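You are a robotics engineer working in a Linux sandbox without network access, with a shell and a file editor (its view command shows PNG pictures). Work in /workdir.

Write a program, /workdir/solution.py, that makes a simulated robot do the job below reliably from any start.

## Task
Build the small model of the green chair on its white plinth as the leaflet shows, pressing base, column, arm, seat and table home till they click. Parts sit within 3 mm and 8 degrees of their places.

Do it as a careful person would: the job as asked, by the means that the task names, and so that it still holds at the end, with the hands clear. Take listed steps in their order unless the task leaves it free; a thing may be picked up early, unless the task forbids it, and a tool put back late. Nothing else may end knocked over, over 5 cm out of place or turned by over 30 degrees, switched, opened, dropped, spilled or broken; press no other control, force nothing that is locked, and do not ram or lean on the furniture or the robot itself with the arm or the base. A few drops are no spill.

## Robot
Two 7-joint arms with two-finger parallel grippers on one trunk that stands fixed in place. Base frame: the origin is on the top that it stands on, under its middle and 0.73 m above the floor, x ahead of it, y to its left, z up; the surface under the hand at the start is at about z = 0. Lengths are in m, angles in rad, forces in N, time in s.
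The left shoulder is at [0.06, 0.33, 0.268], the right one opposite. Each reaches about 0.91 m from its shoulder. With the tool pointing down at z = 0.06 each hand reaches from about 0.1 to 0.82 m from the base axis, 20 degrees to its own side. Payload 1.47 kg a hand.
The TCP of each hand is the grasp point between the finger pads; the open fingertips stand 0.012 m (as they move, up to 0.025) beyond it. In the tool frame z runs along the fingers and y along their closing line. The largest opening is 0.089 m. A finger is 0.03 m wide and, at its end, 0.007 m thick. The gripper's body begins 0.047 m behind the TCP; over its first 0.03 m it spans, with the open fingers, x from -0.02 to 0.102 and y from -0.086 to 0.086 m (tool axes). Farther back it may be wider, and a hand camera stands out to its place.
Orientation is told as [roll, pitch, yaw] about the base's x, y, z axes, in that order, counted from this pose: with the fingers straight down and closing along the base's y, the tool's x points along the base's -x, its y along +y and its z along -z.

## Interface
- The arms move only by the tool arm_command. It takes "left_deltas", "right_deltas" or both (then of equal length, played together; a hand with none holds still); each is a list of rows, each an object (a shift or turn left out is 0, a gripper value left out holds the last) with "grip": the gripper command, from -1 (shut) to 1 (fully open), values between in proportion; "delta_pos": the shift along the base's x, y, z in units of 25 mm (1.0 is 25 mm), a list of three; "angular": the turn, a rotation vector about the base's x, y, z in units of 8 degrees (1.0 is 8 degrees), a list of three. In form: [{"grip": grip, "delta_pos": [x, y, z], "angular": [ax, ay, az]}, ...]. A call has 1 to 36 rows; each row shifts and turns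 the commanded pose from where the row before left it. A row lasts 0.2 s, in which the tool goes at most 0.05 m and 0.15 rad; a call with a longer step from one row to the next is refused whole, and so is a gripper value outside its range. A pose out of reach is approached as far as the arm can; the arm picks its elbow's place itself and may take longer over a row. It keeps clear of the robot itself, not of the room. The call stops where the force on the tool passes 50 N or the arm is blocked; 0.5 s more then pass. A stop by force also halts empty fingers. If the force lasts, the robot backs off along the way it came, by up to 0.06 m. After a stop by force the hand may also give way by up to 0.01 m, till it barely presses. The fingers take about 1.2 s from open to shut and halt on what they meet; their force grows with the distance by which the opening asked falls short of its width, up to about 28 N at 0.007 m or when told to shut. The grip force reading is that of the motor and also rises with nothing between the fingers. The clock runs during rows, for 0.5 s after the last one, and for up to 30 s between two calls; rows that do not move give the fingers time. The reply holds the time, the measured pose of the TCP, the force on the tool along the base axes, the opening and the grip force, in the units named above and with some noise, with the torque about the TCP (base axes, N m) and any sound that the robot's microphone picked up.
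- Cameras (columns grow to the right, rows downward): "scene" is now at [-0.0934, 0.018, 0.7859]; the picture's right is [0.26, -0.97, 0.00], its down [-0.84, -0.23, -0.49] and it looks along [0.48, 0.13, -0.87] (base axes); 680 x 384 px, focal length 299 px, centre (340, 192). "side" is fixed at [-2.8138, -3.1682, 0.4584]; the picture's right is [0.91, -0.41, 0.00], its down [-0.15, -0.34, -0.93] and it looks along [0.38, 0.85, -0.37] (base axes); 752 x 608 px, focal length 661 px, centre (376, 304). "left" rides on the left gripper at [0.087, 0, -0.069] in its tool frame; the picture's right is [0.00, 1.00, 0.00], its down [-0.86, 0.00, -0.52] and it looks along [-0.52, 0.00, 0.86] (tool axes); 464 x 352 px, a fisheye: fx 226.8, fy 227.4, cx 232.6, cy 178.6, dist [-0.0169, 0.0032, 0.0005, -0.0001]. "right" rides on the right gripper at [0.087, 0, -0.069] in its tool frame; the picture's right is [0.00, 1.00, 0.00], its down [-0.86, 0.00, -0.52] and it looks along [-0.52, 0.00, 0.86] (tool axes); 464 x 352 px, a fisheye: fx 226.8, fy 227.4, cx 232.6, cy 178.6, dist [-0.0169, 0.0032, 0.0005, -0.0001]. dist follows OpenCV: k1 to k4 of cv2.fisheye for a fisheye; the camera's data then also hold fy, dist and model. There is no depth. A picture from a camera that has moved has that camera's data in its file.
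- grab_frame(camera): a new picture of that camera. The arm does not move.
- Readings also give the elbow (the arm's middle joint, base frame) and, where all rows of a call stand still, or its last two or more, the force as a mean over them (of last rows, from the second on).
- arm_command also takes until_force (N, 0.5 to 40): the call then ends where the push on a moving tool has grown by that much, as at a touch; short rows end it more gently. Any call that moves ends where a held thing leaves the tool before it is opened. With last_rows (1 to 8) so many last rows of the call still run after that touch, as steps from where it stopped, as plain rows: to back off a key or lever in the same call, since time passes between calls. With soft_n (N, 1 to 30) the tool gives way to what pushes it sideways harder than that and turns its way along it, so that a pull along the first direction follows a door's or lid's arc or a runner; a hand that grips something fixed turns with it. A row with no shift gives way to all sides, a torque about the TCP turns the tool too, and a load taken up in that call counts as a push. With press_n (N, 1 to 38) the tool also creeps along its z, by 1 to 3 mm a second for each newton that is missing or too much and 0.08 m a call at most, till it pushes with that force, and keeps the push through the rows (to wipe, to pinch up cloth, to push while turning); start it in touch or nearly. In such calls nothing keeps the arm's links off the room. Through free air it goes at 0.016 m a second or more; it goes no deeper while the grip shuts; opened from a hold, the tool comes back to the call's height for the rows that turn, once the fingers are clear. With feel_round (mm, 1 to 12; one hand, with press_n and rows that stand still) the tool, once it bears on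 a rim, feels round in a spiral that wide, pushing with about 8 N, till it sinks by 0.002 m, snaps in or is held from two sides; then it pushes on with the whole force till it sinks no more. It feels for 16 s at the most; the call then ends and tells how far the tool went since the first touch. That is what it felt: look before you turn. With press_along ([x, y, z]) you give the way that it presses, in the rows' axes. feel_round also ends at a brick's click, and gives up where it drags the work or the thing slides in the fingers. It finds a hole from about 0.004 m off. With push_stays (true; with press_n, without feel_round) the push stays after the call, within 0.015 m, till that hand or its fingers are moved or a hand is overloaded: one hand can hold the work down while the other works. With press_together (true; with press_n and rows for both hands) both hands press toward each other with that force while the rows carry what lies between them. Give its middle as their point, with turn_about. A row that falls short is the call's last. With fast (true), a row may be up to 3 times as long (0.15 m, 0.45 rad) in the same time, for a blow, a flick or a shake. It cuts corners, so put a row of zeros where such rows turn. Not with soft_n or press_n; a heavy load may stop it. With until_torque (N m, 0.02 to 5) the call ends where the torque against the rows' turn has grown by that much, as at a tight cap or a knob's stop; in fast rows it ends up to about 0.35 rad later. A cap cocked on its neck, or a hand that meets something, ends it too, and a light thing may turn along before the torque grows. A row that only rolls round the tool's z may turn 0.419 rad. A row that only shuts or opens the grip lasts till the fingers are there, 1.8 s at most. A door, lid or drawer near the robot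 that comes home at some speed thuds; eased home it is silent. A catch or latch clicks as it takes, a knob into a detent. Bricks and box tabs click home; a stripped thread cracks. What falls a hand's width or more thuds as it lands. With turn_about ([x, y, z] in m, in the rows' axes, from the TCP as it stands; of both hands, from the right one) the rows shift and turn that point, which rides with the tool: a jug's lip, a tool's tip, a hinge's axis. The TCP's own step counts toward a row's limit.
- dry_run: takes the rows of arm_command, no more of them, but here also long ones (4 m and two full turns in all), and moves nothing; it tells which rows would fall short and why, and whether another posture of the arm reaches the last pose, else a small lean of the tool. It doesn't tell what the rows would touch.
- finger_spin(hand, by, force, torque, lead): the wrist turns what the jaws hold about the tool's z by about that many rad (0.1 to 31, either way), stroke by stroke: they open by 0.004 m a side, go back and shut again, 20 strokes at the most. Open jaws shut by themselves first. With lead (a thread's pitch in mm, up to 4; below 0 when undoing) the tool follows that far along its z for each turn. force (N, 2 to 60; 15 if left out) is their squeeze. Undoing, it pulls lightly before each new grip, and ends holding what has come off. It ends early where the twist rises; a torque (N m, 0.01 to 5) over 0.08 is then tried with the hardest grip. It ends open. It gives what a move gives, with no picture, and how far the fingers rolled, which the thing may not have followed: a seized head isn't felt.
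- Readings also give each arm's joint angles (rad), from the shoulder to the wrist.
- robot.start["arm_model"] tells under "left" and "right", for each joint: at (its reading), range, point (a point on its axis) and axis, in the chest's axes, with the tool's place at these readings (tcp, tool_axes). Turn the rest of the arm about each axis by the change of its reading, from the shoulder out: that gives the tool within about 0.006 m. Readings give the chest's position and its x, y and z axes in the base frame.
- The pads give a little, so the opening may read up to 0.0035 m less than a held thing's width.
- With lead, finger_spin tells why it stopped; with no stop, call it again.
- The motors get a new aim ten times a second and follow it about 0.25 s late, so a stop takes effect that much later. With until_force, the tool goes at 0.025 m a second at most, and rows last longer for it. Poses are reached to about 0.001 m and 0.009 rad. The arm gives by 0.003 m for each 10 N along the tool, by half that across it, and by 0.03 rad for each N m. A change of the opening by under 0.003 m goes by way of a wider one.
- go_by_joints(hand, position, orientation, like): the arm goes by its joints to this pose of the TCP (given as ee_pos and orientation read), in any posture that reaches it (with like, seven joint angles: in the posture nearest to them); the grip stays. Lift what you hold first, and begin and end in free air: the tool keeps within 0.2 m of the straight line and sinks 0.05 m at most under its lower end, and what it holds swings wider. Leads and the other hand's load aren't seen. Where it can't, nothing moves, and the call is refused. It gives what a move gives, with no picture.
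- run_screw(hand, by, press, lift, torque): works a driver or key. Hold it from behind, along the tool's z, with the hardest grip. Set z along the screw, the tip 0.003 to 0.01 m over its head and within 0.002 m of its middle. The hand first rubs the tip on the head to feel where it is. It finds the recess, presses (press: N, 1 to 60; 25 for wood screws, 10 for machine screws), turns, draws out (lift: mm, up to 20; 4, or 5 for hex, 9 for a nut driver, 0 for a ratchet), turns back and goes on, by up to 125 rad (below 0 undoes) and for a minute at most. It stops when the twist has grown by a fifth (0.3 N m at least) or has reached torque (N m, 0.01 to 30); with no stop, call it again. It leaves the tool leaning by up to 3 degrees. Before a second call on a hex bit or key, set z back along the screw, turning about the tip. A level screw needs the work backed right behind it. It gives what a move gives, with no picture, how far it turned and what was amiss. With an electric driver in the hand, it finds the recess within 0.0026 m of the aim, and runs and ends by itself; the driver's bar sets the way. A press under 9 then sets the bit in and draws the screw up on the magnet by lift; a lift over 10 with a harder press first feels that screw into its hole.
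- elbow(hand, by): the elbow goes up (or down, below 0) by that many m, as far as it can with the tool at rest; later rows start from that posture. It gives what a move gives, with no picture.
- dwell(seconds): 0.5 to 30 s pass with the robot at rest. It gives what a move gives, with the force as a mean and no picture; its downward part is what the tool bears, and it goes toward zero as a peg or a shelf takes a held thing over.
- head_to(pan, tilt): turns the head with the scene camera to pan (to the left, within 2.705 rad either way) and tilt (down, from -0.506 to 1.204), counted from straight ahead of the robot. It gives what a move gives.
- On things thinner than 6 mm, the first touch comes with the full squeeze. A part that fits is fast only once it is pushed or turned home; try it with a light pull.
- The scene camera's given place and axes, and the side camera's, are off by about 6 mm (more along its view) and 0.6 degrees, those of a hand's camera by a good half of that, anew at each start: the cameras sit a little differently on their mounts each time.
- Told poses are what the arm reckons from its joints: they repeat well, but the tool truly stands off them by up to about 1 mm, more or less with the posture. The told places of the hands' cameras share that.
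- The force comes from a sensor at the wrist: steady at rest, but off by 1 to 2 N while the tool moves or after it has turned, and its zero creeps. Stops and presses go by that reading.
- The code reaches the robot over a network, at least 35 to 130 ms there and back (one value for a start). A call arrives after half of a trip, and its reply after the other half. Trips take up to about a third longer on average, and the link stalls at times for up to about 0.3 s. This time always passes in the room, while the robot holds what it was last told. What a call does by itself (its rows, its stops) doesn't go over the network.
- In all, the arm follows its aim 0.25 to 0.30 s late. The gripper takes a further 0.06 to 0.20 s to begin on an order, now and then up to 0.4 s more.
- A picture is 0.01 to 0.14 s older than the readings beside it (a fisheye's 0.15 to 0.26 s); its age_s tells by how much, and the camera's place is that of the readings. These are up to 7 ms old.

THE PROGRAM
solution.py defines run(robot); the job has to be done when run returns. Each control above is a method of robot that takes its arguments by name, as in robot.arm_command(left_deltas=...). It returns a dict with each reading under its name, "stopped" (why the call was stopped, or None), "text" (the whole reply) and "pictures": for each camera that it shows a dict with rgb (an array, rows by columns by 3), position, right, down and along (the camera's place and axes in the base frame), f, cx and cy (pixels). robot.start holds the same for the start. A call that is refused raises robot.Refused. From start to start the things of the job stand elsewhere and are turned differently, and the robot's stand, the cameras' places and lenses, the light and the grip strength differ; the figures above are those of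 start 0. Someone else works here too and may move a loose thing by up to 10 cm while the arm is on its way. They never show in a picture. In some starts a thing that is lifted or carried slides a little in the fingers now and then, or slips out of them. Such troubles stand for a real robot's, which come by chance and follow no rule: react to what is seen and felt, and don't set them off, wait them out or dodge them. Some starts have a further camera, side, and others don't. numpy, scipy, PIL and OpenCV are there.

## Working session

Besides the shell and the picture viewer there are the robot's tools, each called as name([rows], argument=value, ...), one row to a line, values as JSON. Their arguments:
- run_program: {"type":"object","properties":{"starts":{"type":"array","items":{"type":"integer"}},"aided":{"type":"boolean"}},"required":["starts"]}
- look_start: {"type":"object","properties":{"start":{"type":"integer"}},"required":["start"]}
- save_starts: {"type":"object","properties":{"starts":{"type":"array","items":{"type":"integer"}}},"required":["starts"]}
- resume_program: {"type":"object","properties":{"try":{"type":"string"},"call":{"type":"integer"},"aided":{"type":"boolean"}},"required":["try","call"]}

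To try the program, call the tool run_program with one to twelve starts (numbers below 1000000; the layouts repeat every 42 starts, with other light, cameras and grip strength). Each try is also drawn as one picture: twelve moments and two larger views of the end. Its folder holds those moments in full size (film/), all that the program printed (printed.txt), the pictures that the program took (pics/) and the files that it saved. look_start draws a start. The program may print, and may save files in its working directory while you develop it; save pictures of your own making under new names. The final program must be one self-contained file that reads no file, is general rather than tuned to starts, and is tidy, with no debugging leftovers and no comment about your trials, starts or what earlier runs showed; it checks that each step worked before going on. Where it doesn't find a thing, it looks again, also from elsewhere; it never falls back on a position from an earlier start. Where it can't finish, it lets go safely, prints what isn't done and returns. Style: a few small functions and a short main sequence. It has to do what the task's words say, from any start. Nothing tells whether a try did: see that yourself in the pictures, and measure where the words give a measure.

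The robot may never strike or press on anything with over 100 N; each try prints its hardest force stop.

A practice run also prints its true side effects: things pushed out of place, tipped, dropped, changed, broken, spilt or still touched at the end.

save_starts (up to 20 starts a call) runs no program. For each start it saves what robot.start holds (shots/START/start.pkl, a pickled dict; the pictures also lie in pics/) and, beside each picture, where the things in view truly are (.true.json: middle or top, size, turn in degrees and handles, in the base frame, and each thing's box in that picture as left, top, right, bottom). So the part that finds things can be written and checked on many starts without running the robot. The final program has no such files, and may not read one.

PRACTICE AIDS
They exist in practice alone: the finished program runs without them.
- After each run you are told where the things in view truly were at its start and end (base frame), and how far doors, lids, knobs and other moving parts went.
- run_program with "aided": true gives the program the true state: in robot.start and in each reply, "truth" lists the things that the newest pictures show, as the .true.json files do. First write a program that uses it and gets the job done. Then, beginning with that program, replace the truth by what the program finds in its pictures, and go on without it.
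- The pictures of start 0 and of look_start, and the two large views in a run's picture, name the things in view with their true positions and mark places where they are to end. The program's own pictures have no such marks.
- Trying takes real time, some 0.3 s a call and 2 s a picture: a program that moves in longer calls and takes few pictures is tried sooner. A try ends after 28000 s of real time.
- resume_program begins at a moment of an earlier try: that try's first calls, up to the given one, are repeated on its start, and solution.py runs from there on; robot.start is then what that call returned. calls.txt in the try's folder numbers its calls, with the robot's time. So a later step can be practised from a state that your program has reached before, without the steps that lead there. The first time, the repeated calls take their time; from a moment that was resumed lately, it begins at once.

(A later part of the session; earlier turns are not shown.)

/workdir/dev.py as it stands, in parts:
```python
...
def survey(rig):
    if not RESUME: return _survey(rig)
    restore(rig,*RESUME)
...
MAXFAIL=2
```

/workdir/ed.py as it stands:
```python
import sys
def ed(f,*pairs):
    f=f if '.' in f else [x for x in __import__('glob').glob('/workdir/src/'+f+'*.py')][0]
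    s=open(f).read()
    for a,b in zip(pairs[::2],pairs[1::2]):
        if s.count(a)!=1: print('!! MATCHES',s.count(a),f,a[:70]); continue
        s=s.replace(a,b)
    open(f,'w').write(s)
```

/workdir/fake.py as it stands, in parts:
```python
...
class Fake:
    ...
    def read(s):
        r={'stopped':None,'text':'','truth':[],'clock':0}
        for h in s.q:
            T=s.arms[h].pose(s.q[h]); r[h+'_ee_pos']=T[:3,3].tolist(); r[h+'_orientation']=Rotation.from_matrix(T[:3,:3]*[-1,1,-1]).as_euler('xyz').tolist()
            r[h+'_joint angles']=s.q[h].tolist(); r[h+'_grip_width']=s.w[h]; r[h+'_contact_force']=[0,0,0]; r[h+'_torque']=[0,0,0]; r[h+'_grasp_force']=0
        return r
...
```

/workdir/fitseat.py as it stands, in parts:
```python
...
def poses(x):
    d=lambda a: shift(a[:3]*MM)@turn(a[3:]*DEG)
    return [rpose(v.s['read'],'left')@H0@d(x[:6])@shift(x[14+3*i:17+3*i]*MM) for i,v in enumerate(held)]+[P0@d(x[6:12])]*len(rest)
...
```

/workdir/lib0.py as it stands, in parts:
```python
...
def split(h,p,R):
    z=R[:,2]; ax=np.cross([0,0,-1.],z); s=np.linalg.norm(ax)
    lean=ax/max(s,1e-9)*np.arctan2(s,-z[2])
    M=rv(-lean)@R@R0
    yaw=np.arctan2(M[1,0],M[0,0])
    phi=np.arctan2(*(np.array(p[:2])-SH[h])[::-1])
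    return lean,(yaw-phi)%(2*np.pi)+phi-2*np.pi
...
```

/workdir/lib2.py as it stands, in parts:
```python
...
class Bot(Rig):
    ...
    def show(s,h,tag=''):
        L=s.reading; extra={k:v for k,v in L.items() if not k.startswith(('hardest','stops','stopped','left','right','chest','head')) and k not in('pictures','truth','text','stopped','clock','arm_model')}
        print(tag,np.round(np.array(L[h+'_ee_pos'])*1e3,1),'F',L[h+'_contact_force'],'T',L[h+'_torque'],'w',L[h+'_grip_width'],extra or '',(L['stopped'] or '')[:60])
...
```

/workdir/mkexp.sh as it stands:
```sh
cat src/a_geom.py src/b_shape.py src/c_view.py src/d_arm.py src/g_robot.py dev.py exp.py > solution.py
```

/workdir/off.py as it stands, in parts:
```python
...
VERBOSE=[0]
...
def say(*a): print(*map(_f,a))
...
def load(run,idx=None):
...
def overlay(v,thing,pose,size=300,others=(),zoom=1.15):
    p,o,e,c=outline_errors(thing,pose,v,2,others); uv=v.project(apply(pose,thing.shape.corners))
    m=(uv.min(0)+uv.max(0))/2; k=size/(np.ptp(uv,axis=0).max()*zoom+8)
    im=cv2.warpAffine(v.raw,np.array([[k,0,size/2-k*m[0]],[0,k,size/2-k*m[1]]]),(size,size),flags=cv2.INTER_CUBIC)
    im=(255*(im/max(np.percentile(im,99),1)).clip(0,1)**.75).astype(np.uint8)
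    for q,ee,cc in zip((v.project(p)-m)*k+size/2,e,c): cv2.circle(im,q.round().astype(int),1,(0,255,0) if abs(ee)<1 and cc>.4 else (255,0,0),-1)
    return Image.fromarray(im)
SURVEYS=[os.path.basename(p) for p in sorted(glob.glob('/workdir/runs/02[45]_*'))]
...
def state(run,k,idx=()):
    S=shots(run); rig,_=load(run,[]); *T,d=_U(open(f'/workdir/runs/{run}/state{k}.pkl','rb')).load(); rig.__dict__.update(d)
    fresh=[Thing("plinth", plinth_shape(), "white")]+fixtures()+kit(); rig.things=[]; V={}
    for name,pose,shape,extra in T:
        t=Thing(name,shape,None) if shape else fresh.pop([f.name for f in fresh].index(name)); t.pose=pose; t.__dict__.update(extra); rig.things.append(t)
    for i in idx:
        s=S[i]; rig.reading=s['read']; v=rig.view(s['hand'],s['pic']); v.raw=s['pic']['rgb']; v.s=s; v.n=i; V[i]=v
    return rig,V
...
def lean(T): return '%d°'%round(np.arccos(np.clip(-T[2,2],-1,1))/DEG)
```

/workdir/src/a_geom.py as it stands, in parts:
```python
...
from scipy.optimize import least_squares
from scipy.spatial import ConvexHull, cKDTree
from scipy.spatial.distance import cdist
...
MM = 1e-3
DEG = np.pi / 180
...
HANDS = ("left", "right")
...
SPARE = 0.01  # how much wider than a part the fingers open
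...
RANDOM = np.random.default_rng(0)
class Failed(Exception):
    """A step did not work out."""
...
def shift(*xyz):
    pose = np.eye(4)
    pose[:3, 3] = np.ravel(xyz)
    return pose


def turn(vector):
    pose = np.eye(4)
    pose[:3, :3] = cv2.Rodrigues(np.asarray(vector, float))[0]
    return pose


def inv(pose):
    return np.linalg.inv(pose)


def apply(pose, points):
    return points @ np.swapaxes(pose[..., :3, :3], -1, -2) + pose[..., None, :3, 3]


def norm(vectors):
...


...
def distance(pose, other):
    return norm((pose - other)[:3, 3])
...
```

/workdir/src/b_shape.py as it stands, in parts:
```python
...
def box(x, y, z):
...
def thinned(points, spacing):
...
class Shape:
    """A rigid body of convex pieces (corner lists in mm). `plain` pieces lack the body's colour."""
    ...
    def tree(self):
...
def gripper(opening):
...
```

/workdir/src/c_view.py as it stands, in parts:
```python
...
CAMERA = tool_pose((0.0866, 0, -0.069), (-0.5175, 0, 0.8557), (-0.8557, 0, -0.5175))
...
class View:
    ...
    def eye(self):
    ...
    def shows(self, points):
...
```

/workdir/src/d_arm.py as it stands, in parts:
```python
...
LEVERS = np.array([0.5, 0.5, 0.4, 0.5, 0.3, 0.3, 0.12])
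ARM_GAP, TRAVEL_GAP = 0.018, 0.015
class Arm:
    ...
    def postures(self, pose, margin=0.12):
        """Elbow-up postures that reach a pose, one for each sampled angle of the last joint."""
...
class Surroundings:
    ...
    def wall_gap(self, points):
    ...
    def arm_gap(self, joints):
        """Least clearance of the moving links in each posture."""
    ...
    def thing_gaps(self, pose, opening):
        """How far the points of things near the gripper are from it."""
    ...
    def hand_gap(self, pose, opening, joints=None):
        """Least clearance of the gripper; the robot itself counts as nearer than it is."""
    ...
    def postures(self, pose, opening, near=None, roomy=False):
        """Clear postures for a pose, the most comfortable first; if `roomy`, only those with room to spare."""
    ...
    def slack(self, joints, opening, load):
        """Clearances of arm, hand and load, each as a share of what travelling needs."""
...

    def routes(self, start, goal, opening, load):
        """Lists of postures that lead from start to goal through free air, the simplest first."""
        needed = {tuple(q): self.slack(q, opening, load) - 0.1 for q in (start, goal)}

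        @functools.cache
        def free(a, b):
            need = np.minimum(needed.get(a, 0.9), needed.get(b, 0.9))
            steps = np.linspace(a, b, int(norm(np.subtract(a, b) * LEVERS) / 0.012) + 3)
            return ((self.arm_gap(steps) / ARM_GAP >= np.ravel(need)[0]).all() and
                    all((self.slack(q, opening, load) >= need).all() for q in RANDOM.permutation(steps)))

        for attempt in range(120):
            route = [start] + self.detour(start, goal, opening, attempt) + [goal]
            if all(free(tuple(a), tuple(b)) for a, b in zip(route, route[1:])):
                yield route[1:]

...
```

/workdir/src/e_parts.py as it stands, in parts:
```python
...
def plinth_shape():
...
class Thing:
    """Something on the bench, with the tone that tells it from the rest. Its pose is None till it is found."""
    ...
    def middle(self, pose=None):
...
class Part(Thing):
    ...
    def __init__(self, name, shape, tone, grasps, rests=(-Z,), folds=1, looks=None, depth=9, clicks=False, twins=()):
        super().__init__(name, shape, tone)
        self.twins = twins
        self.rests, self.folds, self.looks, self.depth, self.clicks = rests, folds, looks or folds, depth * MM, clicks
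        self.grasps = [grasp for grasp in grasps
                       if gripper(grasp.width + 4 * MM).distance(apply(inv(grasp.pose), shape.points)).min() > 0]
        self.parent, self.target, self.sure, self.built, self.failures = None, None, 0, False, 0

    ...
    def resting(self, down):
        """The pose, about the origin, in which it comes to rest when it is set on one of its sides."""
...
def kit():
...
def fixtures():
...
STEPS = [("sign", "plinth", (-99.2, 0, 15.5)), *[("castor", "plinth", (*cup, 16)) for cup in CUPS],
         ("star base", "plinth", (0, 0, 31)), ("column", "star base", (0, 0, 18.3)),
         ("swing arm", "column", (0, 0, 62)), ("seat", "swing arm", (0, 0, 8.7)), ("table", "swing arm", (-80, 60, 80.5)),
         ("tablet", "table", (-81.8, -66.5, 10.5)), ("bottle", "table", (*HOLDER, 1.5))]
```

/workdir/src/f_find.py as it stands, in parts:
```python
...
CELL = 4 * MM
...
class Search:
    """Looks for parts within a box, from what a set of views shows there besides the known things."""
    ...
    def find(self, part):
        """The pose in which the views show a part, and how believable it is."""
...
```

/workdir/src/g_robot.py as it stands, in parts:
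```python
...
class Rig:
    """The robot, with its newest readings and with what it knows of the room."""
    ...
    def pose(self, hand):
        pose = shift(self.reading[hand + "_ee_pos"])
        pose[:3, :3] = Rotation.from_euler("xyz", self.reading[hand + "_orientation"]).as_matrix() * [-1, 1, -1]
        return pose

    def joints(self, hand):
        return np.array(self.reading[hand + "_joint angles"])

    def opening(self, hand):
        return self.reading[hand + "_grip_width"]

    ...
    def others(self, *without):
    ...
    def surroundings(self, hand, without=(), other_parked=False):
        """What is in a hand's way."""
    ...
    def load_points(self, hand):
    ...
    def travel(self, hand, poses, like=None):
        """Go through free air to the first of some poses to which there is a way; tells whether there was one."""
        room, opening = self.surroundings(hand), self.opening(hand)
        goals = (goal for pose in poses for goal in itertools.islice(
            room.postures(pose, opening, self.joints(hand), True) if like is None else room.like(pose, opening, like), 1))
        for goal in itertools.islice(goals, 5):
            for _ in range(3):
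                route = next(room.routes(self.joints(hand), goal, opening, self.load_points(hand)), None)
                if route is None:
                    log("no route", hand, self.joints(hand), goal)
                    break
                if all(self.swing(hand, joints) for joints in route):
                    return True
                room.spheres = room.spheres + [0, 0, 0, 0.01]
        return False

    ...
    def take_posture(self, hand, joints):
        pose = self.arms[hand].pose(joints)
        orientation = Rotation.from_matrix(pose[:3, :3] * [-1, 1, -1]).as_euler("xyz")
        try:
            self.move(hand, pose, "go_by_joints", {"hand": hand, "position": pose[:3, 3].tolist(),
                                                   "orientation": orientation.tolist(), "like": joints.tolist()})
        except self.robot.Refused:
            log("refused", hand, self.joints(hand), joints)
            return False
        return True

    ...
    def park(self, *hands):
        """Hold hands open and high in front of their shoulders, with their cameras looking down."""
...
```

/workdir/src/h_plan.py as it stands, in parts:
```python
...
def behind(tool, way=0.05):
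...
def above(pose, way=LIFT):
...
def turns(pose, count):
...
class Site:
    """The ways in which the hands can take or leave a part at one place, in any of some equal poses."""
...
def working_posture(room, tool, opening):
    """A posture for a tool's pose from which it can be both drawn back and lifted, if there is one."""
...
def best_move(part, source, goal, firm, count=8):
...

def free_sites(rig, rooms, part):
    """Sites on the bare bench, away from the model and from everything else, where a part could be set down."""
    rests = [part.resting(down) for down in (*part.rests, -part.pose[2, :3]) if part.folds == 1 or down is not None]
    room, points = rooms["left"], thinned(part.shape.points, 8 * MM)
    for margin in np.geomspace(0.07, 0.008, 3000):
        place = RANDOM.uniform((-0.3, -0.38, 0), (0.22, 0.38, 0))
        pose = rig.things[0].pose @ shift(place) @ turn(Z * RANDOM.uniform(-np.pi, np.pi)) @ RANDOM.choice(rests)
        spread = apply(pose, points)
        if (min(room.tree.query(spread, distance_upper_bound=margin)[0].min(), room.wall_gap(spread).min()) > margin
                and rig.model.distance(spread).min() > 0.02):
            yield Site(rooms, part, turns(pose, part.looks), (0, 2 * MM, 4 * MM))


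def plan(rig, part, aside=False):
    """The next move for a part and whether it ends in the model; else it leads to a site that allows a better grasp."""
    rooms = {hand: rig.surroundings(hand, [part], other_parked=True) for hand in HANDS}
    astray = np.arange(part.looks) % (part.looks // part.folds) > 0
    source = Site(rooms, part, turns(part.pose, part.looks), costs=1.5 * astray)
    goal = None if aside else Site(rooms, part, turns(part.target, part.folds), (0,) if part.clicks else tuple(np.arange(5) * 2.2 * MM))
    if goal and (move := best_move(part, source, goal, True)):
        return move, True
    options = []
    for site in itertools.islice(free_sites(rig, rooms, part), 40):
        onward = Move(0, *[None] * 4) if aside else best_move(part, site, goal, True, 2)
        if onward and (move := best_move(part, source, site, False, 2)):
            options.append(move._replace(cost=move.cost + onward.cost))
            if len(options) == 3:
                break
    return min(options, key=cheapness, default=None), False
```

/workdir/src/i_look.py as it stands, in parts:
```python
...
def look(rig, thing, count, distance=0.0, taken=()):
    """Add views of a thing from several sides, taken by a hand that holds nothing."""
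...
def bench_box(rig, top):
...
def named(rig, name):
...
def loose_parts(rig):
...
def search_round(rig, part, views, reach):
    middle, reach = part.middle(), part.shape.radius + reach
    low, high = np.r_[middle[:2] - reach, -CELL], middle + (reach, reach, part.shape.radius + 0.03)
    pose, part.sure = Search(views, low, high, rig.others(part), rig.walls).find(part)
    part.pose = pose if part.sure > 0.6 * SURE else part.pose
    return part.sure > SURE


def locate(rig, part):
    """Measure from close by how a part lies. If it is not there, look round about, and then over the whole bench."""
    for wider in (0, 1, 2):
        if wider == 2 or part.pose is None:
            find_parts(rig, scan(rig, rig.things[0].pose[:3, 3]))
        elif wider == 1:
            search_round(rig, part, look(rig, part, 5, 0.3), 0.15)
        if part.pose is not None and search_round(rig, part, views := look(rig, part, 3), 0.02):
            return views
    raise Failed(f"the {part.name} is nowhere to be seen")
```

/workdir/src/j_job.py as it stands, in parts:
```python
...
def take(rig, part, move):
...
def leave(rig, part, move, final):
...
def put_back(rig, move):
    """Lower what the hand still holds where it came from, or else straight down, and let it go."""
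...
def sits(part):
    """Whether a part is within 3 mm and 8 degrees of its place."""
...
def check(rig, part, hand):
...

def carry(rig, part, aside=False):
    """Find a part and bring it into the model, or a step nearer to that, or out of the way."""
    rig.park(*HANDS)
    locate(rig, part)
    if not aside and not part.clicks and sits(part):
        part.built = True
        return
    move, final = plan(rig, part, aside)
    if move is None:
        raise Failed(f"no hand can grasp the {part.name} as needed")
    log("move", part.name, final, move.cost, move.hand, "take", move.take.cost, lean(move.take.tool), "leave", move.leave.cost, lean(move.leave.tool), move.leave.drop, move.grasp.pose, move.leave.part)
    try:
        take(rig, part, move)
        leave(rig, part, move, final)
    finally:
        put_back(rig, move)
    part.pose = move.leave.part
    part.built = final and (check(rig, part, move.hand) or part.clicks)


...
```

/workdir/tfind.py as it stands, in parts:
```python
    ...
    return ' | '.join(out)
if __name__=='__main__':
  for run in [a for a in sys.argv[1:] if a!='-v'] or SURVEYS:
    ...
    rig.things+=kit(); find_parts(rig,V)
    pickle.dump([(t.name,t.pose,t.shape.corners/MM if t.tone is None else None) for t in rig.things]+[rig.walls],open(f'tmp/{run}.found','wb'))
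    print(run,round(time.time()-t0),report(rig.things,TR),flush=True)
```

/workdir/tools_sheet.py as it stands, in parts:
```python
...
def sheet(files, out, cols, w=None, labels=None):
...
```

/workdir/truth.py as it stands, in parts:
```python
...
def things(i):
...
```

View /workdir/tmp/a.png

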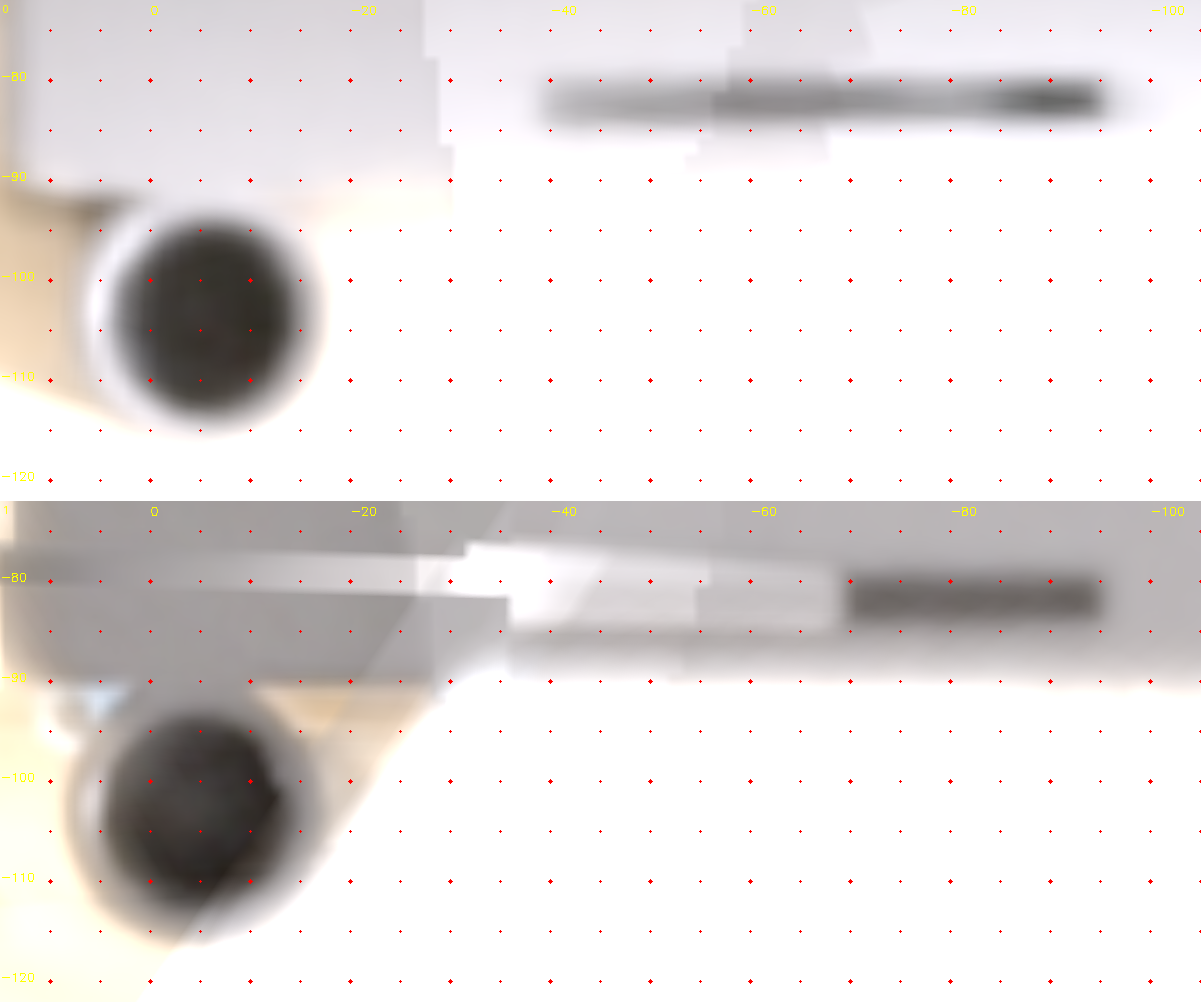

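```bash
cd /workdir && cp -r src tmp/src_bak5a && python - <<'E'
from ed import ed
def cut(f,a,b,new):
    s=open(f).read(); i=s.index(a); j=s.index(b,i) if b else len(s); open(f,'w').write(s[:i]+new+s[j:])
open('ed.py','a').write('''def cut(f,a,b,new):
    f=f if '.' in f else __import__('glob').glob('/workdir/src/'+f+'*.py')[0]
    s=open(f).read(); i=s.index(a); j=s.index(b,i) if b else len(s); open(f,'w').write(s[:i]+new+s[j:])
''')
ed('e','(-81.8, -66.5, 10.5)','(-82, -67, 10)','(-80, 60, 80.5)','(-79.3, 60.6, 80.5)')
ed('a','from scipy.spatial import','from scipy.sparse.csgraph import dijkstra\nfrom scipy.spatial import')
cut('src/d_arm.py','    def routes(',None,'''    def route(self, start, goal, opening, load):
        """Postures that lead from start to goal through free air: the shortest way in an ever denser road map."""
        nodes, blocked = [start, goal], []
        needs = [self.slack(joints, opening, load) - 0.1 for joints in nodes] + [np.full(3, 0.9)]

        @functools.cache
        def free(a, b):
            need = np.minimum(needs[min(a, 2)], needs[min(b, 2)])
            steps = np.linspace(nodes[a], nodes[b], int(norm((nodes[a] - nodes[b]) * LEVERS) / 0.012) + 3)
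            return (self.arm_gap(steps).min() >= need[0] * ARM_GAP
                    and all((self.slack(joints, opening, load) >= need).all() for joints in RANDOM.permutation(steps)))

        for spread in np.linspace(0, 1, 8):
            nodes += [joints for joints in self.stopovers(start, goal, opening, spread)
                      if self.slack(joints, opening, load).min() == 1] if spread else []
            while way := shortest_way(cdist(nodes * LEVERS, nodes * LEVERS) + 0.1, blocked):
                stretches = sorted(itertools.pairwise(way), key=min)
                if all(free(*stretch) for stretch in stretches):
                    return [nodes[k] for k in way[1:]]
                blocked.append(next(stretch for stretch in stretches if not free(*stretch)))
        return None

    def stopovers(self, start, goal, opening, spread):
        """Random postures drawn back and raised from either end, and some between the ends."""
        for joints in (start, goal) * 2:
            step = RANDOM.uniform((-0.1, -0.1, 0), (0.1, 0.1, 0.3)) * (spread, spread, RANDOM.random() ** 0.5)
            pose = shift(step) @ self.arm.pose(joints) @ shift(-Z * RANDOM.uniform(0, 0.12))
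            yield from itertools.islice(self.postures(pose, opening, joints), 1)
        for _ in range(3):
            between = start + (goal - start) * RANDOM.uniform(0, 1, 7) + RANDOM.normal(0, 0.15 + 0.3 * spread, 7)
            yield np.clip(between, *(self.arm.limits + [0.15, -0.15]).T)


def shortest_way(lengths, blocked):
    """The nodes on the shortest way from node 0 to node 1, or none."""
    for a, b in blocked:
        lengths[a, b] = lengths[b, a] = 0
    way, onward = [0], dijkstra(lengths, indices=1, return_predecessors=True)[1]
    while onward[way[-1]] >= 0:
        way.append(onward[way[-1]])
    return way if len(way) > 1 else []
''')
ed('g',"route = next(room.routes(self.joints(hand), goal, opening, self.load_points(hand)), None)","route = room.route(self.joints(hand), goal, opening, self.load_points(hand))")
cut('src/h_plan.py','def free_sites(',None,'''def free_sites(rig, rooms, part):
    """Sites on the bare bench, away from the model and from everything else, where a part could be set down."""
    rests = [part.resting(down) for down in (*part.rests, -part.pose[2, :3])]
    room, points = rooms["left"], thinned(part.shape.points, 8 * MM)
    for margin in np.geomspace(0.07, 0.008, 3000):
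        place = RANDOM.uniform((-0.3, -0.38, 0), (0.22, 0.38, 0))
        pose = rig.things[0].pose @ shift(place) @ turn(Z * RANDOM.uniform(-np.pi, np.pi)) @ RANDOM.choice(rests)
        spread = apply(pose, points)
        if (min(room.tree.query(spread, distance_upper_bound=margin)[0].min(), room.wall_gap(spread).min()) > margin
                and rig.model.distance(spread).min() > margin + 0.01):
            yield Site(rooms, part, turns(pose, part.looks), (0, 2 * MM, 4 * MM))


def plan(rig, part, aside=False):
    """The next move for a part and whether it ends in the model; else it leads to a site that allows a better grasp."""
    rooms = {hand: rig.surroundings(hand, [part], other_parked=True) for hand in HANDS}
    astray = np.arange(part.looks) % (part.looks // part.folds) > 0
    source, options = Site(rooms, part, turns(part.pose, part.looks), costs=1.5 * astray), []
    goal = Site(rooms, part, turns(part.target, part.folds), (0,) if part.clicks else tuple(np.arange(0, part.depth / 2, 2.2 * MM)))
    if not aside and (move := best_move(part, source, goal, True)):
        return move, True
    for site in itertools.islice(free_sites(rig, rooms, part), 40):
        if move := best_move(part, source, site, False, 2):
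            onward = best_move(part, site if aside else goal, site, True, 2)
            options.append(move._replace(cost=move.cost + (onward.cost if onward else 40 - 10 * site.poses[0, 2, 2])))
        if sum(1 if option.cost < 30 else 0.25 for option in options) >= 3:
            break
    return min(options, key=cheapness, default=None), False
''')
ed('i','''        if part.pose is not None and search_round(rig, part, views := look(rig, part, 3), 0.02):
            return views
''','''        if part.pose is not None and search_round(rig, part, look(rig, part, 3), 0.02):
            return
''','''    middle, reach = part.middle(), part.shape.radius + reach
    low, high = np.r_[middle[:2] - reach, -CELL], middle + (reach, reach, part.shape.radius + 0.03)
    pose, part.sure = Search(views, low, high, rig.others(part), rig.walls).find(part)
''','''    middle, reach = part.middle(), part.shape.radius + reach
    low, high = np.r_[middle[:2] - reach, -CELL], middle + np.multiply(reach, (1, 1, 1.3))
    pose, part.sure = Search(views, low, high, rig.others(part), rig.walls).find(part) if len(views) > 1 else (None, 0)
''')
cut('src/j_job.py','def carry(',None,'''def gap_from_above(points, other):
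    return cKDTree(points[:, :2]).query(other.points()[:, :2])[0].min()


def clear_site(rig, part):
    """Set aside the parts that lie on the plinth, and those over which the table is going to hang."""
    for other in loose_parts(rig):
        if other.pose is not None and other is not part and other.name != part.name:
            on_plinth = gap_from_above(rig.things[0].points(), other) < 3 * MM
            if on_plinth or part.name == "table" and gap_from_above(apply(part.target, part.shape.points), other) < 0.05:
                carry(rig, other, aside=True)


def carry(rig, part, aside=False):
    """Find a part and bring it into the model, or a step nearer to that, or out of the way."""
    rig.park(*HANDS)
    locate(rig, part)
    if not aside and not part.clicks and sits(part):
        part.built = True
        return
    move, final = plan(rig, part, aside)
    if move is None:
        near = [other for other in loose_parts(rig) if other.pose is not None and other is not part]
        blocker = min(near, key=lambda other: gap_from_above(part.points(), other) - other.middle()[2], default=None)
        if aside or not blocker:
            raise Failed(f"no hand can grasp the {part.name}")
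        return carry(rig, blocker, aside=True)
    log("move", part.name, final, move.cost, move.hand, "take", move.take.cost, lean(move.take.tool), "leave", move.leave.cost, lean(move.leave.tool), move.leave.drop, move.grasp.pose, move.leave.part)
    try:
        take(rig, part, move)
        leave(rig, part, move, final)
    finally:
        put_back(rig, move)
    part.pose = move.leave.part
    part.built = final and (check(rig, part, move.hand) or part.clicks)


def build_in(rig, name, parent, place):
    """One step of the leaflet. Gives the part that was built in."""
    target = rig.things[0].pose.copy()
    target[:3, 3] = apply(named(rig, parent).pose, np.multiply([place], MM))
    for attempt in range(10):
        part = max((part for part in loose_parts(rig) if part.name == name),
                   key=lambda part: part.sure - 0.2 * part.failures + (part.pose is not None and distance(part.pose, target) < 0.03))
        part.target, part.parent = target, named(rig, parent)
        try:
            clear_site(rig, part)
            carry(rig, part)
        except Failed as reason:
            log("FAILED", reason)
            part.failures += 1
            if part.failures > MAXFAIL or rig.bumps > 3:
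                raise
        if part.built:
            return part
    raise Failed(f"the {name} does not sit in its place")


def run(robot):
    rig, steps = Rig(robot), list(STEPS)
    try:
        survey(rig)
        while steps:
            build_in(rig, *steps[0])
            steps.pop(0)
    except Failed as reason:
        print(f"Stopped, as {reason}. Not built in:", ", ".join(step[0] for step in steps))
    rig.park(*HANDS)
''')
ed('e','self.parent, self.target, self.sure, self.built, self.failures = None, None, 0, False, 0','self.parent, self.target, self.sure, self.built, self.failures = None, np.eye(4), 0, False, 0')
ed('g','''        except self.robot.Refused:
            log("refused", hand, self.joints(hand), joints)''','''        except self.robot.Refused:
            log("refused", hand, self.joints(hand), joints, str(__import__("sys").exc_info()[1])[-120:])''')
E
cat > tplan.py <<'E'
# offline: plan all steps for surveyed layouts with a kinematic dummy (no pictures)
from off import *
import off
from off import _f
G=off.__dict__; VERBOSE[0]='-v' in sys.argv
def dummy(run):
    rig,_=load(run,[]); rig.reading=dict(rig.reading)
    if os.path.exists(f'runs/{run}/state0.pkl'): rig,_=state(run,0); rig.reading=dict(rig.reading); rig.parked={}
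    else:
        *T,rig.walls=pickle.load(open(f'tmp/{run}.found','rb')); fresh=[Thing("plinth", plinth_shape(), "white")]+fixtures()+kit()
        for name,pose,c in T:
            t=Thing(name,Shape([c],spacing=8),None) if c is not None else fresh.pop([f.name for f in fresh].index(name)); t.pose=pose; t.sure=.8; rig.things.append(t)
        low,high=bench_box(rig,0)
        rig.things.append(Thing("unseen", Shape([box((200, 750), (-300, -20), (0, 190))], spacing=15), None, shift(Y * low[1])))
        rig.model = Thing("model", Shape([box((-215, 125), (-120, 120), (0, 240))]), None, rig.things[0].pose)
    def setq(h,q):
        T=rig.arms[h].pose(q); rig.reading.update({h+'_ee_pos':T[:3,3],h+'_orientation':Rotation.from_matrix(T[:3,:3]*[-1,1,-1]).as_euler('xyz'),h+'_joint angles':q}); rig.aim[h]=T
        for hh,(p,g) in rig.loads.items(): p.pose=rig.pose(hh)@inv(g)
    def swing(h,q): setq(h,q); rig.n+=1; return True
    def slide(h,pose,*a,**k):
        Q=rig.arms[h].postures(pose,0); setq(h,Q[norm(Q-rig.joints(h)).argmin()]); rig.clicks+=1; return False
    def grip(h,w): rig.reading[h+'_grip_width']=w or rig.want; return w or rig.want
    def picture(h): return types.SimpleNamespace(eye=(rig.pose(h)@CAMERA)[:3,3])
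    rig.swing,rig.slide,rig.grip,rig.picture,rig.n=swing,slide,grip,picture,0
    return rig
OUT=[]
def locate(rig,part):
    n=len(look(rig,part,3))
    if n<3: OUT.append(f'({n} views)')
def measure_grasp(rig,hand):
    n=len(look(rig,rig.loads[hand][0],2,taken=[rig.picture(hand)]))
    if n<3: OUT.append(f'({n} inhand)')
    return rig.loads[hand][1]
_plan=plan
def plan(rig,part,aside=False):
    t=time.time(); m,f=_plan(rig,part,aside); rig.want=m and m.grasp.width
    if not(m and f and m.cost<2.5 and time.time()-t<8): OUT.append(part.name+('' if f else '*' if aside else '~')+(' %.1f%s %s/%s t%d'%(m.cost,m.hand[0],lean(m.take.tool),lean(m.leave.tool),np.arccos(m.leave.part[2,2])/DEG) if m else ' NONE')+' %ds'%(time.time()-t))
    return m,f
_log=log
def log(*a):
    _log(*a)
    if a[0] in('FAILED','no route'): OUT.append(f'[{a[0]} {a[1]}]')
G.update(locate=locate,measure_grasp=measure_grasp,plan=plan,log=log,agreement=lambda *a:1,vs_truth=lambda *a:'',press_home=lambda *a:True,check=lambda *a:True,MAXFAIL=2)
if __name__=='__main__':
  for run in [a for a in sys.argv[1:] if a!='-v'] or SURVEYS:
    rig=dummy(run); OUT.clear(); t0=time.time()
    try:
        for s in STEPS: build_in(rig,*s)
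    except Failed as e: OUT.append('STOP '+str(e))
    print(run,'%ds %d swings:'%(time.time()-t0,rig.n),' | '.join(OUT),flush=True)
E
export OMP_NUM_THREADS=1 OPENBLAS_NUM_THREADS=1; (timeout 560 python tplan.py 024_start10 024_start24 024_start5 024_start9 025_start13 025_start15 025_start21 > tmp/p1.txt 2>&1 &) ; timeout 560 python tplan.py 025_start23 025_start25 025_start30 025_start36 025_start39 025_start48 025_start75 > tmp/p2.txt 2>&1; cat tmp/p1.txt tmp/p2.txt | cut -c1-900
```

```text
024_start10 82s 134 swings: swing arm* 2.1r 18°/6° t87 0s | [no route left] | (2 inhand) | castor~ 4.8r 0°/11° t89 4s | castor~ 5.2l 19°/11° t89 6s | (1 inhand) | castor~ 41.0l 11°/4° t89 9s | (1 inhand) | castor~ 3.4l 11°/11° t89 7s | (1 inhand) | castor~ 7.4r 11°/15° t89 5s | (2 inhand) | castor~ 8.2l 15°/11° t89 4s | (1 inhand) | castor~ 40.9l 11°/11° t89 10s | (1 inhand) | castor~ 40.1r 11°/4° t89 10s | (1 inhand) | castor~ 6.3r 4°/34° t89 6s | (1 inhand) | [no route left] | castor~ 7.1r 20°/27° t89 3s | (1 inhand) | STOP the castor does not sit in its place
024_start24 74s 288 swings: seat* 1.4l 31°/34° t15 1s | [no route right] | [no route right] | [no route right] | [no route right] | [no route right] | [no route right] | [no route right] | [no route right] | [no route right] | [no route right] | [no route right] | [no route right] | [no route right] | (2 inhand) | [no route left] | (2 inhand) | [no route left] | [no route left] | [no route left] | [no route left] | (2 inhand) | (1 inhand) | (1 inhand) | [no route right] | [no route right] | (1 inhand) | [no route left] | (2 inhand) | swing arm~ NONE 0s | tablet* 0.1l 0°/0° t0 0s | [no route right] | [no route right] | (1 inhand) | swing arm~ NONE 0s | table* 12.1l 44°/46° t4 1s | (1 inhand) | swing arm~ NONE 0s | table*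 6.8l 46°/46° t4 1s | swing arm~ NONE 0s | table* 4.0r 16°/16° t4 1s | [no route right] | [FAILED there is no way to carry the table] | swing arm~ NONE 0s | table* 8.0l 16
024_start5 32s 188 swings: table* 3.4r 8°/4° t4 1s | [no route right] | (1 inhand) | (1 inhand) | (1 inhand) | (1 inhand) | [no route left] | [no route left] | swing arm~ 1.8r 16°/16° t0 1s | [no route left]
024_start9 30s 170 swings: (2 inhand) | (1 inhand) | (1 inhand) | table~ NONE 0s | tablet* 2.0r 0°/0° t0 0s | table~ NONE 1s | bottle* 1.2r 5°/0° t0 1s | [no route right] | [FAILED there is no way to the bottle] | table~ NONE 1s | bottle* 0.5r 5°/0° t0 0s | [no route right] | [FAILED there is no way to the bottle] | table~ NONE 1s | bottle* 0.5r 5°/0° t0 0s | [no route right] | [FAILED there is no way to the bottle] | STOP there is no way to the bottle
025_start13 47s 133 swings: seat* 2.1l 40°/34° t15 1s | castor~ 7.3l 30°/30° t89 2s | (1 inhand) | castor~ 8.8l 20°/23° t89 3s | (1 inhand) | castor~ 7.9l 32°/32° t89 2s | (1 inhand) | castor~ 5.6l 15°/15° t89 3s | (1 inhand) | castor~ 6.4l 15°/21° t89 4s | (1 inhand) | [no route left] | castor~ 43.1l 21°/11° t89 2s | (1 inhand) | castor~ 4.0l 4°/4° t89 3s | [no route right] | (1 inhand) | castor~ 4.8l 11°/15° t89 5s | (2 inhand) | [no route left] | castor~ 5.9l 15°/11° t89 5s | (1 inhand) | castor~ 5.9l 11°/15° t89 1s | (1 inhand) | STOP the castor does not sit in its place
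025_start15 13s 20 swings: seat* 2.3r 46°/34° t15 2s | [no route left] | [no route left] | [no route left] | [no route left] | [no route left] | [no route left] | [no route left] | [no route left] | [no route left] | [no route left] | (1 inhand) | castor* NONE 1s | [FAILED no hand can grasp the castor] | castor* NONE 1s | [FAILED no hand can grasp the castor] | castor* NONE 1s | [FAILED no hand can grasp the castor] | STOP no hand can grasp the castor
025_start23 45s 182 swings: seat* 1.9l 34°/34° t15 1s | [no route right] | [no route right] | [no route right] | [no route right] | castor~ NONE 0s | column* 1.0l 10°/10° t0 1s | (1 inhand) | [no route left] | (1 inhand) | (1 inhand) | [no route left] | [no route left] | [no route left] | (2 inhand) | swing arm~ NONE 0s | tablet* 0.7r 0°/0° t0 0s | swing arm~ NONE 0s | bottle* 1.0l 2°/0° t0 0s | [no route left] | swing arm~ NONE 0s | table* NONE 1s | [FAILED no hand can grasp the table] | swing arm~ NONE 0s | table* NONE 1s | [FAILED no hand can grasp the table] | swing arm~ NONE 0s | table* NONE 1s | [FAILED no hand can grasp the table] | STOP no hand can grasp the table
025_start25 39s 204 swings: seat* 1.4l 24°/34° t15 0s | bottle* 0.5l 22°/4° t89 0s | (1 inhand) | (2 inhand) | (2 inhand) | (2 inhand) | (2 inhand) | [no route left] | [no route right] | [no route right] | swing arm~ 1.3l 17°/16° t0 1s | [no route left] | [no route left] | [no route left] | [no route left] | [no route left] | bottle 3.7l 11°/80° t0 4s
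025_start30 44s 165 swings: seat* 1.3l 23°/34° t15 1s | castor~ 4.5r 15°/11° t89 3s | castor~ 40.0r 11°/4° t89 2s | (2 inhand) | castor~ 4.9l 4°/11° t89 4s | (1 inhand) | castor~ 4.4l 11°/11° t89 1s | (1 inhand) | castor~ 40.0l 11°/4° t89 4s | (1 inhand) | castor~ 3.8l 4°/4° t89 4s | (1 inhand) | castor~ 3.9l 4°/4° t89 2s | (1 inhand) | castor~ 5.5l 11°/15° t89 4s | (1 inhand) | castor~ 5.6l 15°/11° t89 2s | (1 inhand) | castor~ 3.4r 11°/4° t89 2s | (1 inhand) | STOP the castor does not sit in its place
025_start36 58s 99 swings: castor~ 4.2r 30°/30° t89 2s | (1 inhand) | castor~ 2.7l 4°/4° t89 5s | (1 inhand) | castor~ 2.8l 4°/4° t89 3s | (1 inhand) | castor~ 2.8l 4°/4° t89 6s | (1 inhand) | castor~ 3.1l 4°/4° t89 10s | (1 inhand) | castor~ 6.5r 11°/41° t89 6s | [no route left] | (1 inhand) | castor~ 5.1l 32°/32° t89 3s | (1 inhand) | castor~ 2.8l 11°/4° t89 5s | (1 inhand) | castor~ 3.0l 4°/4° t89 4s | (2 inhand) | castor~ 2.8l 4°/4° t89 4s | (1 inhand) | STOP the castor does not sit in its place
025_start39 38s 213 swings: (1 inhand) | (1 inhand) | (2 inhand) | [no route right] | (2 inhand) | [no route left] | [no route left] | (2 inhand) | swing arm~ NONE 0s | seat* 5.7r 56°/52° t26 0s | swing arm~ 4.8l 58°/60° t0 1s | table 3.5r 31°/45° t0 0s | [no route right] | [no route left] | [no route left] | [no route left] | (2 views) | [no route right] | [FAILED there is no way to the bottle] | [no route right] | [FAILED there is no way to the bottle] | [no route right] | [FAILED there is no way to the bottle] | STOP there is no way to the bottle
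025_start48 82s 301 swings: seat* 3.9r 50°/44° t15 2s | (1 inhand) | (1 inhand) | (1 inhand) | (1 inhand) | [no route right] | swing arm~ 1.5l 15°/15° t0 0s | [no route right] | [no route right] | [no route right] | [no route left] | [no route left] | table~ NONE 0s | tablet* 0.3l 0°/0° t0 0s | table~ NONE 1s | tablet* 0.3r 0°/0° t0 0s | (2 inhand) | table~ NONE 0s | tablet* 0.1r 0°/0° t0 0s | table~ NONE 1s | bottle* 0.5r 12°/10° t0 1s | [no route right] | [FAILED there is no way to carry the bottle] | table~ NONE 1s | [no route right] | bottle* 0.5r 12°/10° t0 1s | [no route left] | table~ NONE 1s | bottle* 0.0l 0°/0° t0 3s | (1 inhand) | [no route left] | [no route left] | [no route left] | table~ NONE 1s | [no route left] | bottle* 0.0l 0°/0° t0 1s | (1 inhand) | table~ NONE 1s | bottle* 0.3l 0°/0° t0 4s | table~ NONE 1s | bottle* 0.1l 0°/0° t0 0s | (1 inhand) | [no route left] | tab
025_start75 10s 29 swings: castor* 1.4r 18°/11° t89 0s | (1 inhand) | castor* NONE 3s | [FAILED no hand can grasp the castor] | castor* NONE 2s | [FAILED no hand can grasp the castor] | castor* NONE 2s | [FAILED no hand can grasp the castor] | STOP no hand can grasp the castor
```

```bash
cd /workdir && cat > show.py <<'E'
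# usage: python show.py RUN:part[:n] ...  -> tmp/a.png, two best survey views with overlay
from tplan import *
ims=[]
for a in sys.argv[1:]:
    run,name,*n=a.split(':'); rig=dummy(run); _,V=load(run,range(24)); ps=[t for t in rig.things if t.name.startswith(name) and (name!='table' or t.name=='table')]
    if os.path.exists(f'runs/{run}/state0.pkl'):
        for v in V: v.camera=rig.cameras[v.s['hand']]
    p=ps[int(n[0])] if n else ps[0]; m=p.middle(); say(a,p.pose,'tilt',np.arccos(p.pose[2,2])/DEG)
    vs=sorted(V,key=lambda v:norm(v.eye-m)/(v.shows(p.points())+.01))[:2]
    for v in vs: ims.append(overlay(v,p,p.pose,270,zoom=1.2+.04/p.shape.radius).rotate(180))
sheet(ims,'tmp/a.png',6)
E
python show.py 024_start24:swing 025_start23:swing 025_start39:swing 024_start9:table 025_start48:table 025_start23:table 025_start15:castor:3 025_start15:castor:4; python - <<'E'
import sys; sys.argv=['']
from tplan import *
for run in ('025_start75','025_start23','025_start15'):
    rig=dummy(run); say(run,rig.walls[:,3],*[(t.middle()*1e3).round() for t in rig.things if t.name=='castor'])
E
```

```text
024_start24:swing <[136.9, 389.5, 9.4] [45.7, 102.6, -111.0]> tilt 88.55
025_start23:swing <[266.8, 375.3, 24.0] [90.3, -27.1, 47.4]> tilt 90.72
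025_start39:swing <[171.5, 350.9, 12.4] [-1.4, -2.2, -74.0]> tilt 2.416
024_start9:table <[220.9, 224.3, 27.6] [1.0, -13.7, -1.0]> tilt 13.76
025_start48:table <[93.0, -102.1, 0.1] [-7.5, -7.5, 86.7]> tilt 9.647
025_start23:table <[295.6, -160.9, 20.0] [0.2, -0.7, -3.4]> tilt 0.705
025_start15:castor:3 <[190.6, 78.6, -0.0] [-0.0, -0.0, 0.0]> tilt 0
025_start15:castor:4 <[428.5, 173.1, 19.9] [-46.7, 80.9, 46.7]> tilt 90
025_start75 [0.735, 0.49] [286.0, 202.0, 8.0] [284.0, 100.0, 11.0] [166.0, -2.0, 11.0] [369.0, -16.0, 11.0] [396.0, 221.0, 11.0]
025_start23 [0.735, 0.485] [298.0, 468.0, 11.0] [195.0, 254.0, 11.0] [256.0, 155.0, 11.0] [141.0, 110.0, 11.0] [176.0, 200.0, 11.0]
025_start15 [0.735, 0.485] [228.0, 26.0, 23.0] [238.0, 115.0, 23.0] [154.0, -113.0, 11.0] [191.0, 79.0, 11.0] [434.0, 182.0, 20.0]
```

View /workdir/tmp/a.png

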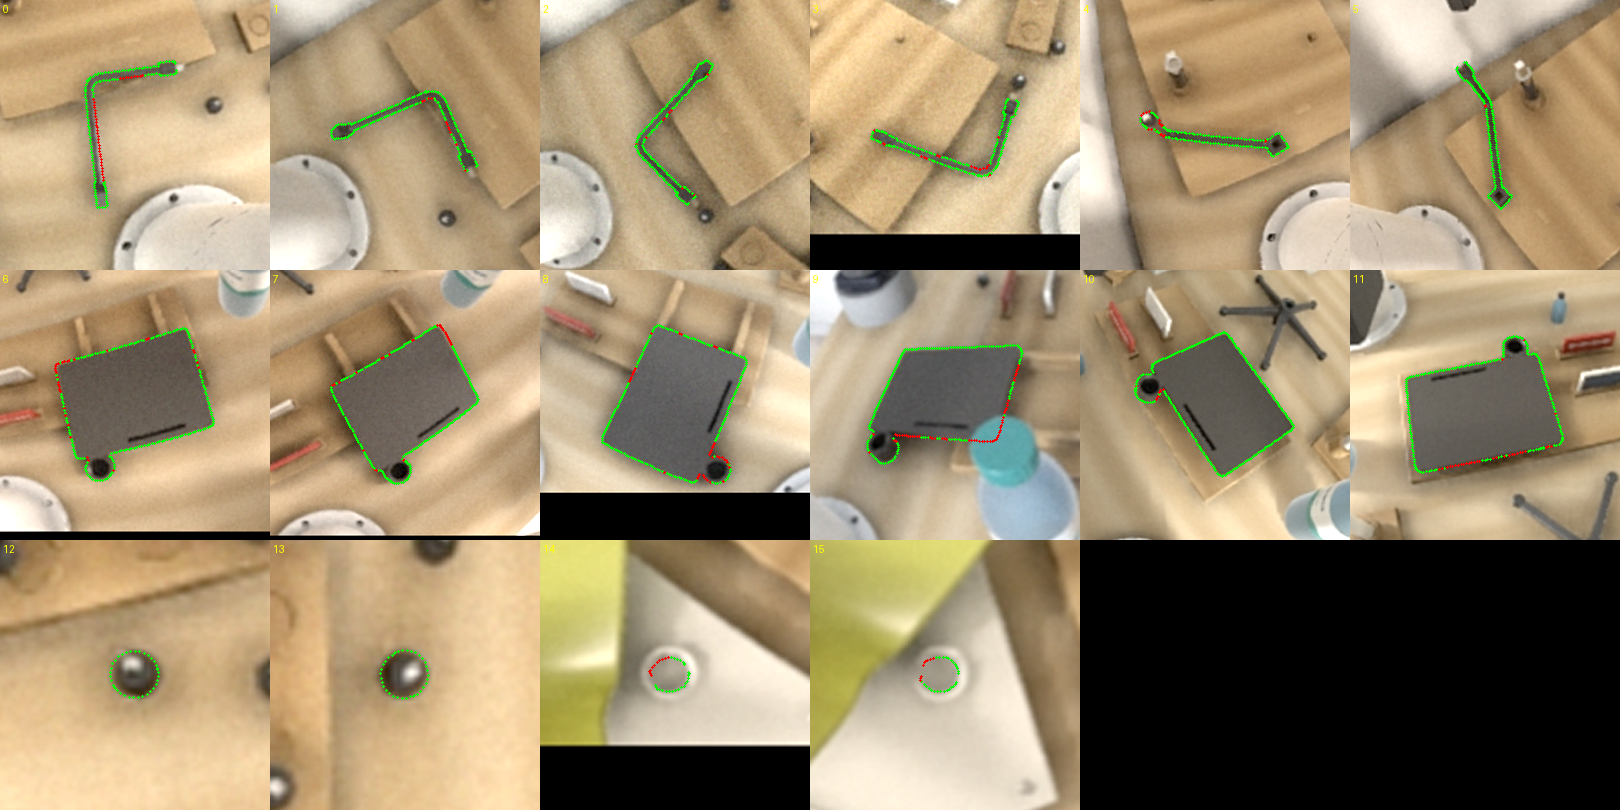

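```bash
cd /workdir && cat > why.py <<'E'
# usage: python why.py RUN:part[:n]   which constraint blocks the take
from tplan import *
def stage(r,tool,w):
    c=apply(tool,gripper(w).corners)
    if c[:,2].min()<.0005: return 0,'bench',c[:,2].min()
    if r.wall_gap(c).min()<.0005: return 1,'wall',r.wall_gap(c).min()
    g=r.thing_gaps(tool,w).min(initial=1)
    if g<.0005: return 2,'things',g
    g=r.hand_gap(tool,w)
    if g<.0005: return 3,'robot',g
    Q=r.arm.postures(tool)
    if not len(Q): return 4,'ik',0
    a=r.arm_gap(Q)
    if a.max()<ARM_GAP: return 5,'arm',a.max()
    if not list(r.postures(tool,w)): return 6,'own',max(r.hand_gap(tool,w,q) for q in Q)
    if not working_posture(r,tool,w): return 7,'ends',min(r.hand_gap(e,w) for e in (behind(tool),above(tool)))
    return 8,'OK',0
if __name__=='__main__':
  for a in sys.argv[1:]:
    run,name,*n=a.split(':'); rig=dummy(run); rig.park(*HANDS); ps=[t for t in rig.things if t.name.startswith(name) and (name!='table' or t.name=='table')]
    p=ps[int(n[0])] if n else ps[0]; order=[s[0] for s in STEPS]
    rig.things=[t for t in rig.things if t.name not in order[:order.index(p.name)]]
    for h in HANDS:
        r=rig.surroundings(h,[p],True); R=collections.defaultdict(list)
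        for g in p.grasps:
            for pose in turns(p.pose,p.looks): k,nm,v=stage(r,pose@g.pose,g.width+SPARE/2); R[k,nm].append(v)
        print(a,h,', '.join('%s %d (%.0f)'%(k[1],len(v),max(v)*1e3) for k,v in sorted(R.items())))
E
python why.py 024_start24:swing 025_start23:swing 025_start39:swing 024_start9:table 025_start48:table 025_start23:table 025_start23:castor:0 025_start75:castor:4 025_start75:castor:0
```

```text
024_start24:swing left bench 181 (0), wall 4 (-0), things 61 (0), ik 8 (0)
024_start24:swing right bench 181 (0), wall 4 (-0), things 61 (0), robot 8 (-8)
025_start23:swing left bench 237 (0), things 13 (0), ik 4 (0)
025_start23:swing right bench 237 (0), things 13 (0), robot 3 (-5), arm 1 (16)
025_start39:swing left bench 138 (0), wall 88 (0), things 23 (0), ik 5 (0)
025_start39:swing right bench 138 (0), wall 88 (0), things 23 (0), robot 5 (-10)
024_start9:table left bench 94 (-1), ik 4 (0), own 1 (-5)
024_start9:table right bench 94 (-1), robot 5 (-5)
025_start48:table left bench 99 (0)
025_start48:table right bench 99 (0)
025_start23:table left bench 82 (-4), things 3 (-1), arm 9 (-18), OK 5 (0)
025_start23:table right bench 82 (-4), things 3 (-1), ik 8 (0), arm 2 (14), OK 4 (0)
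025_start23:castor:0 left bench 3456 (0), wall 1144 (0), things 8 (-8)
025_start23:castor:0 right bench 3456 (0), wall 1144 (0), things 8 (-8)
025_start75:castor:4 left bench 3456 (0), things 1152 (-2)
025_start75:castor:4 right bench 3456 (0), things 1152 (-2)
025_start75:castor:0 left bench 4470 (0), things 126 (0), arm 4 (-44), ends 2 (46), OK 6 (0)
025_start75:castor:0 right bench 4470 (0), things 126 (0), arm 6 (2), OK 6 (0)
```

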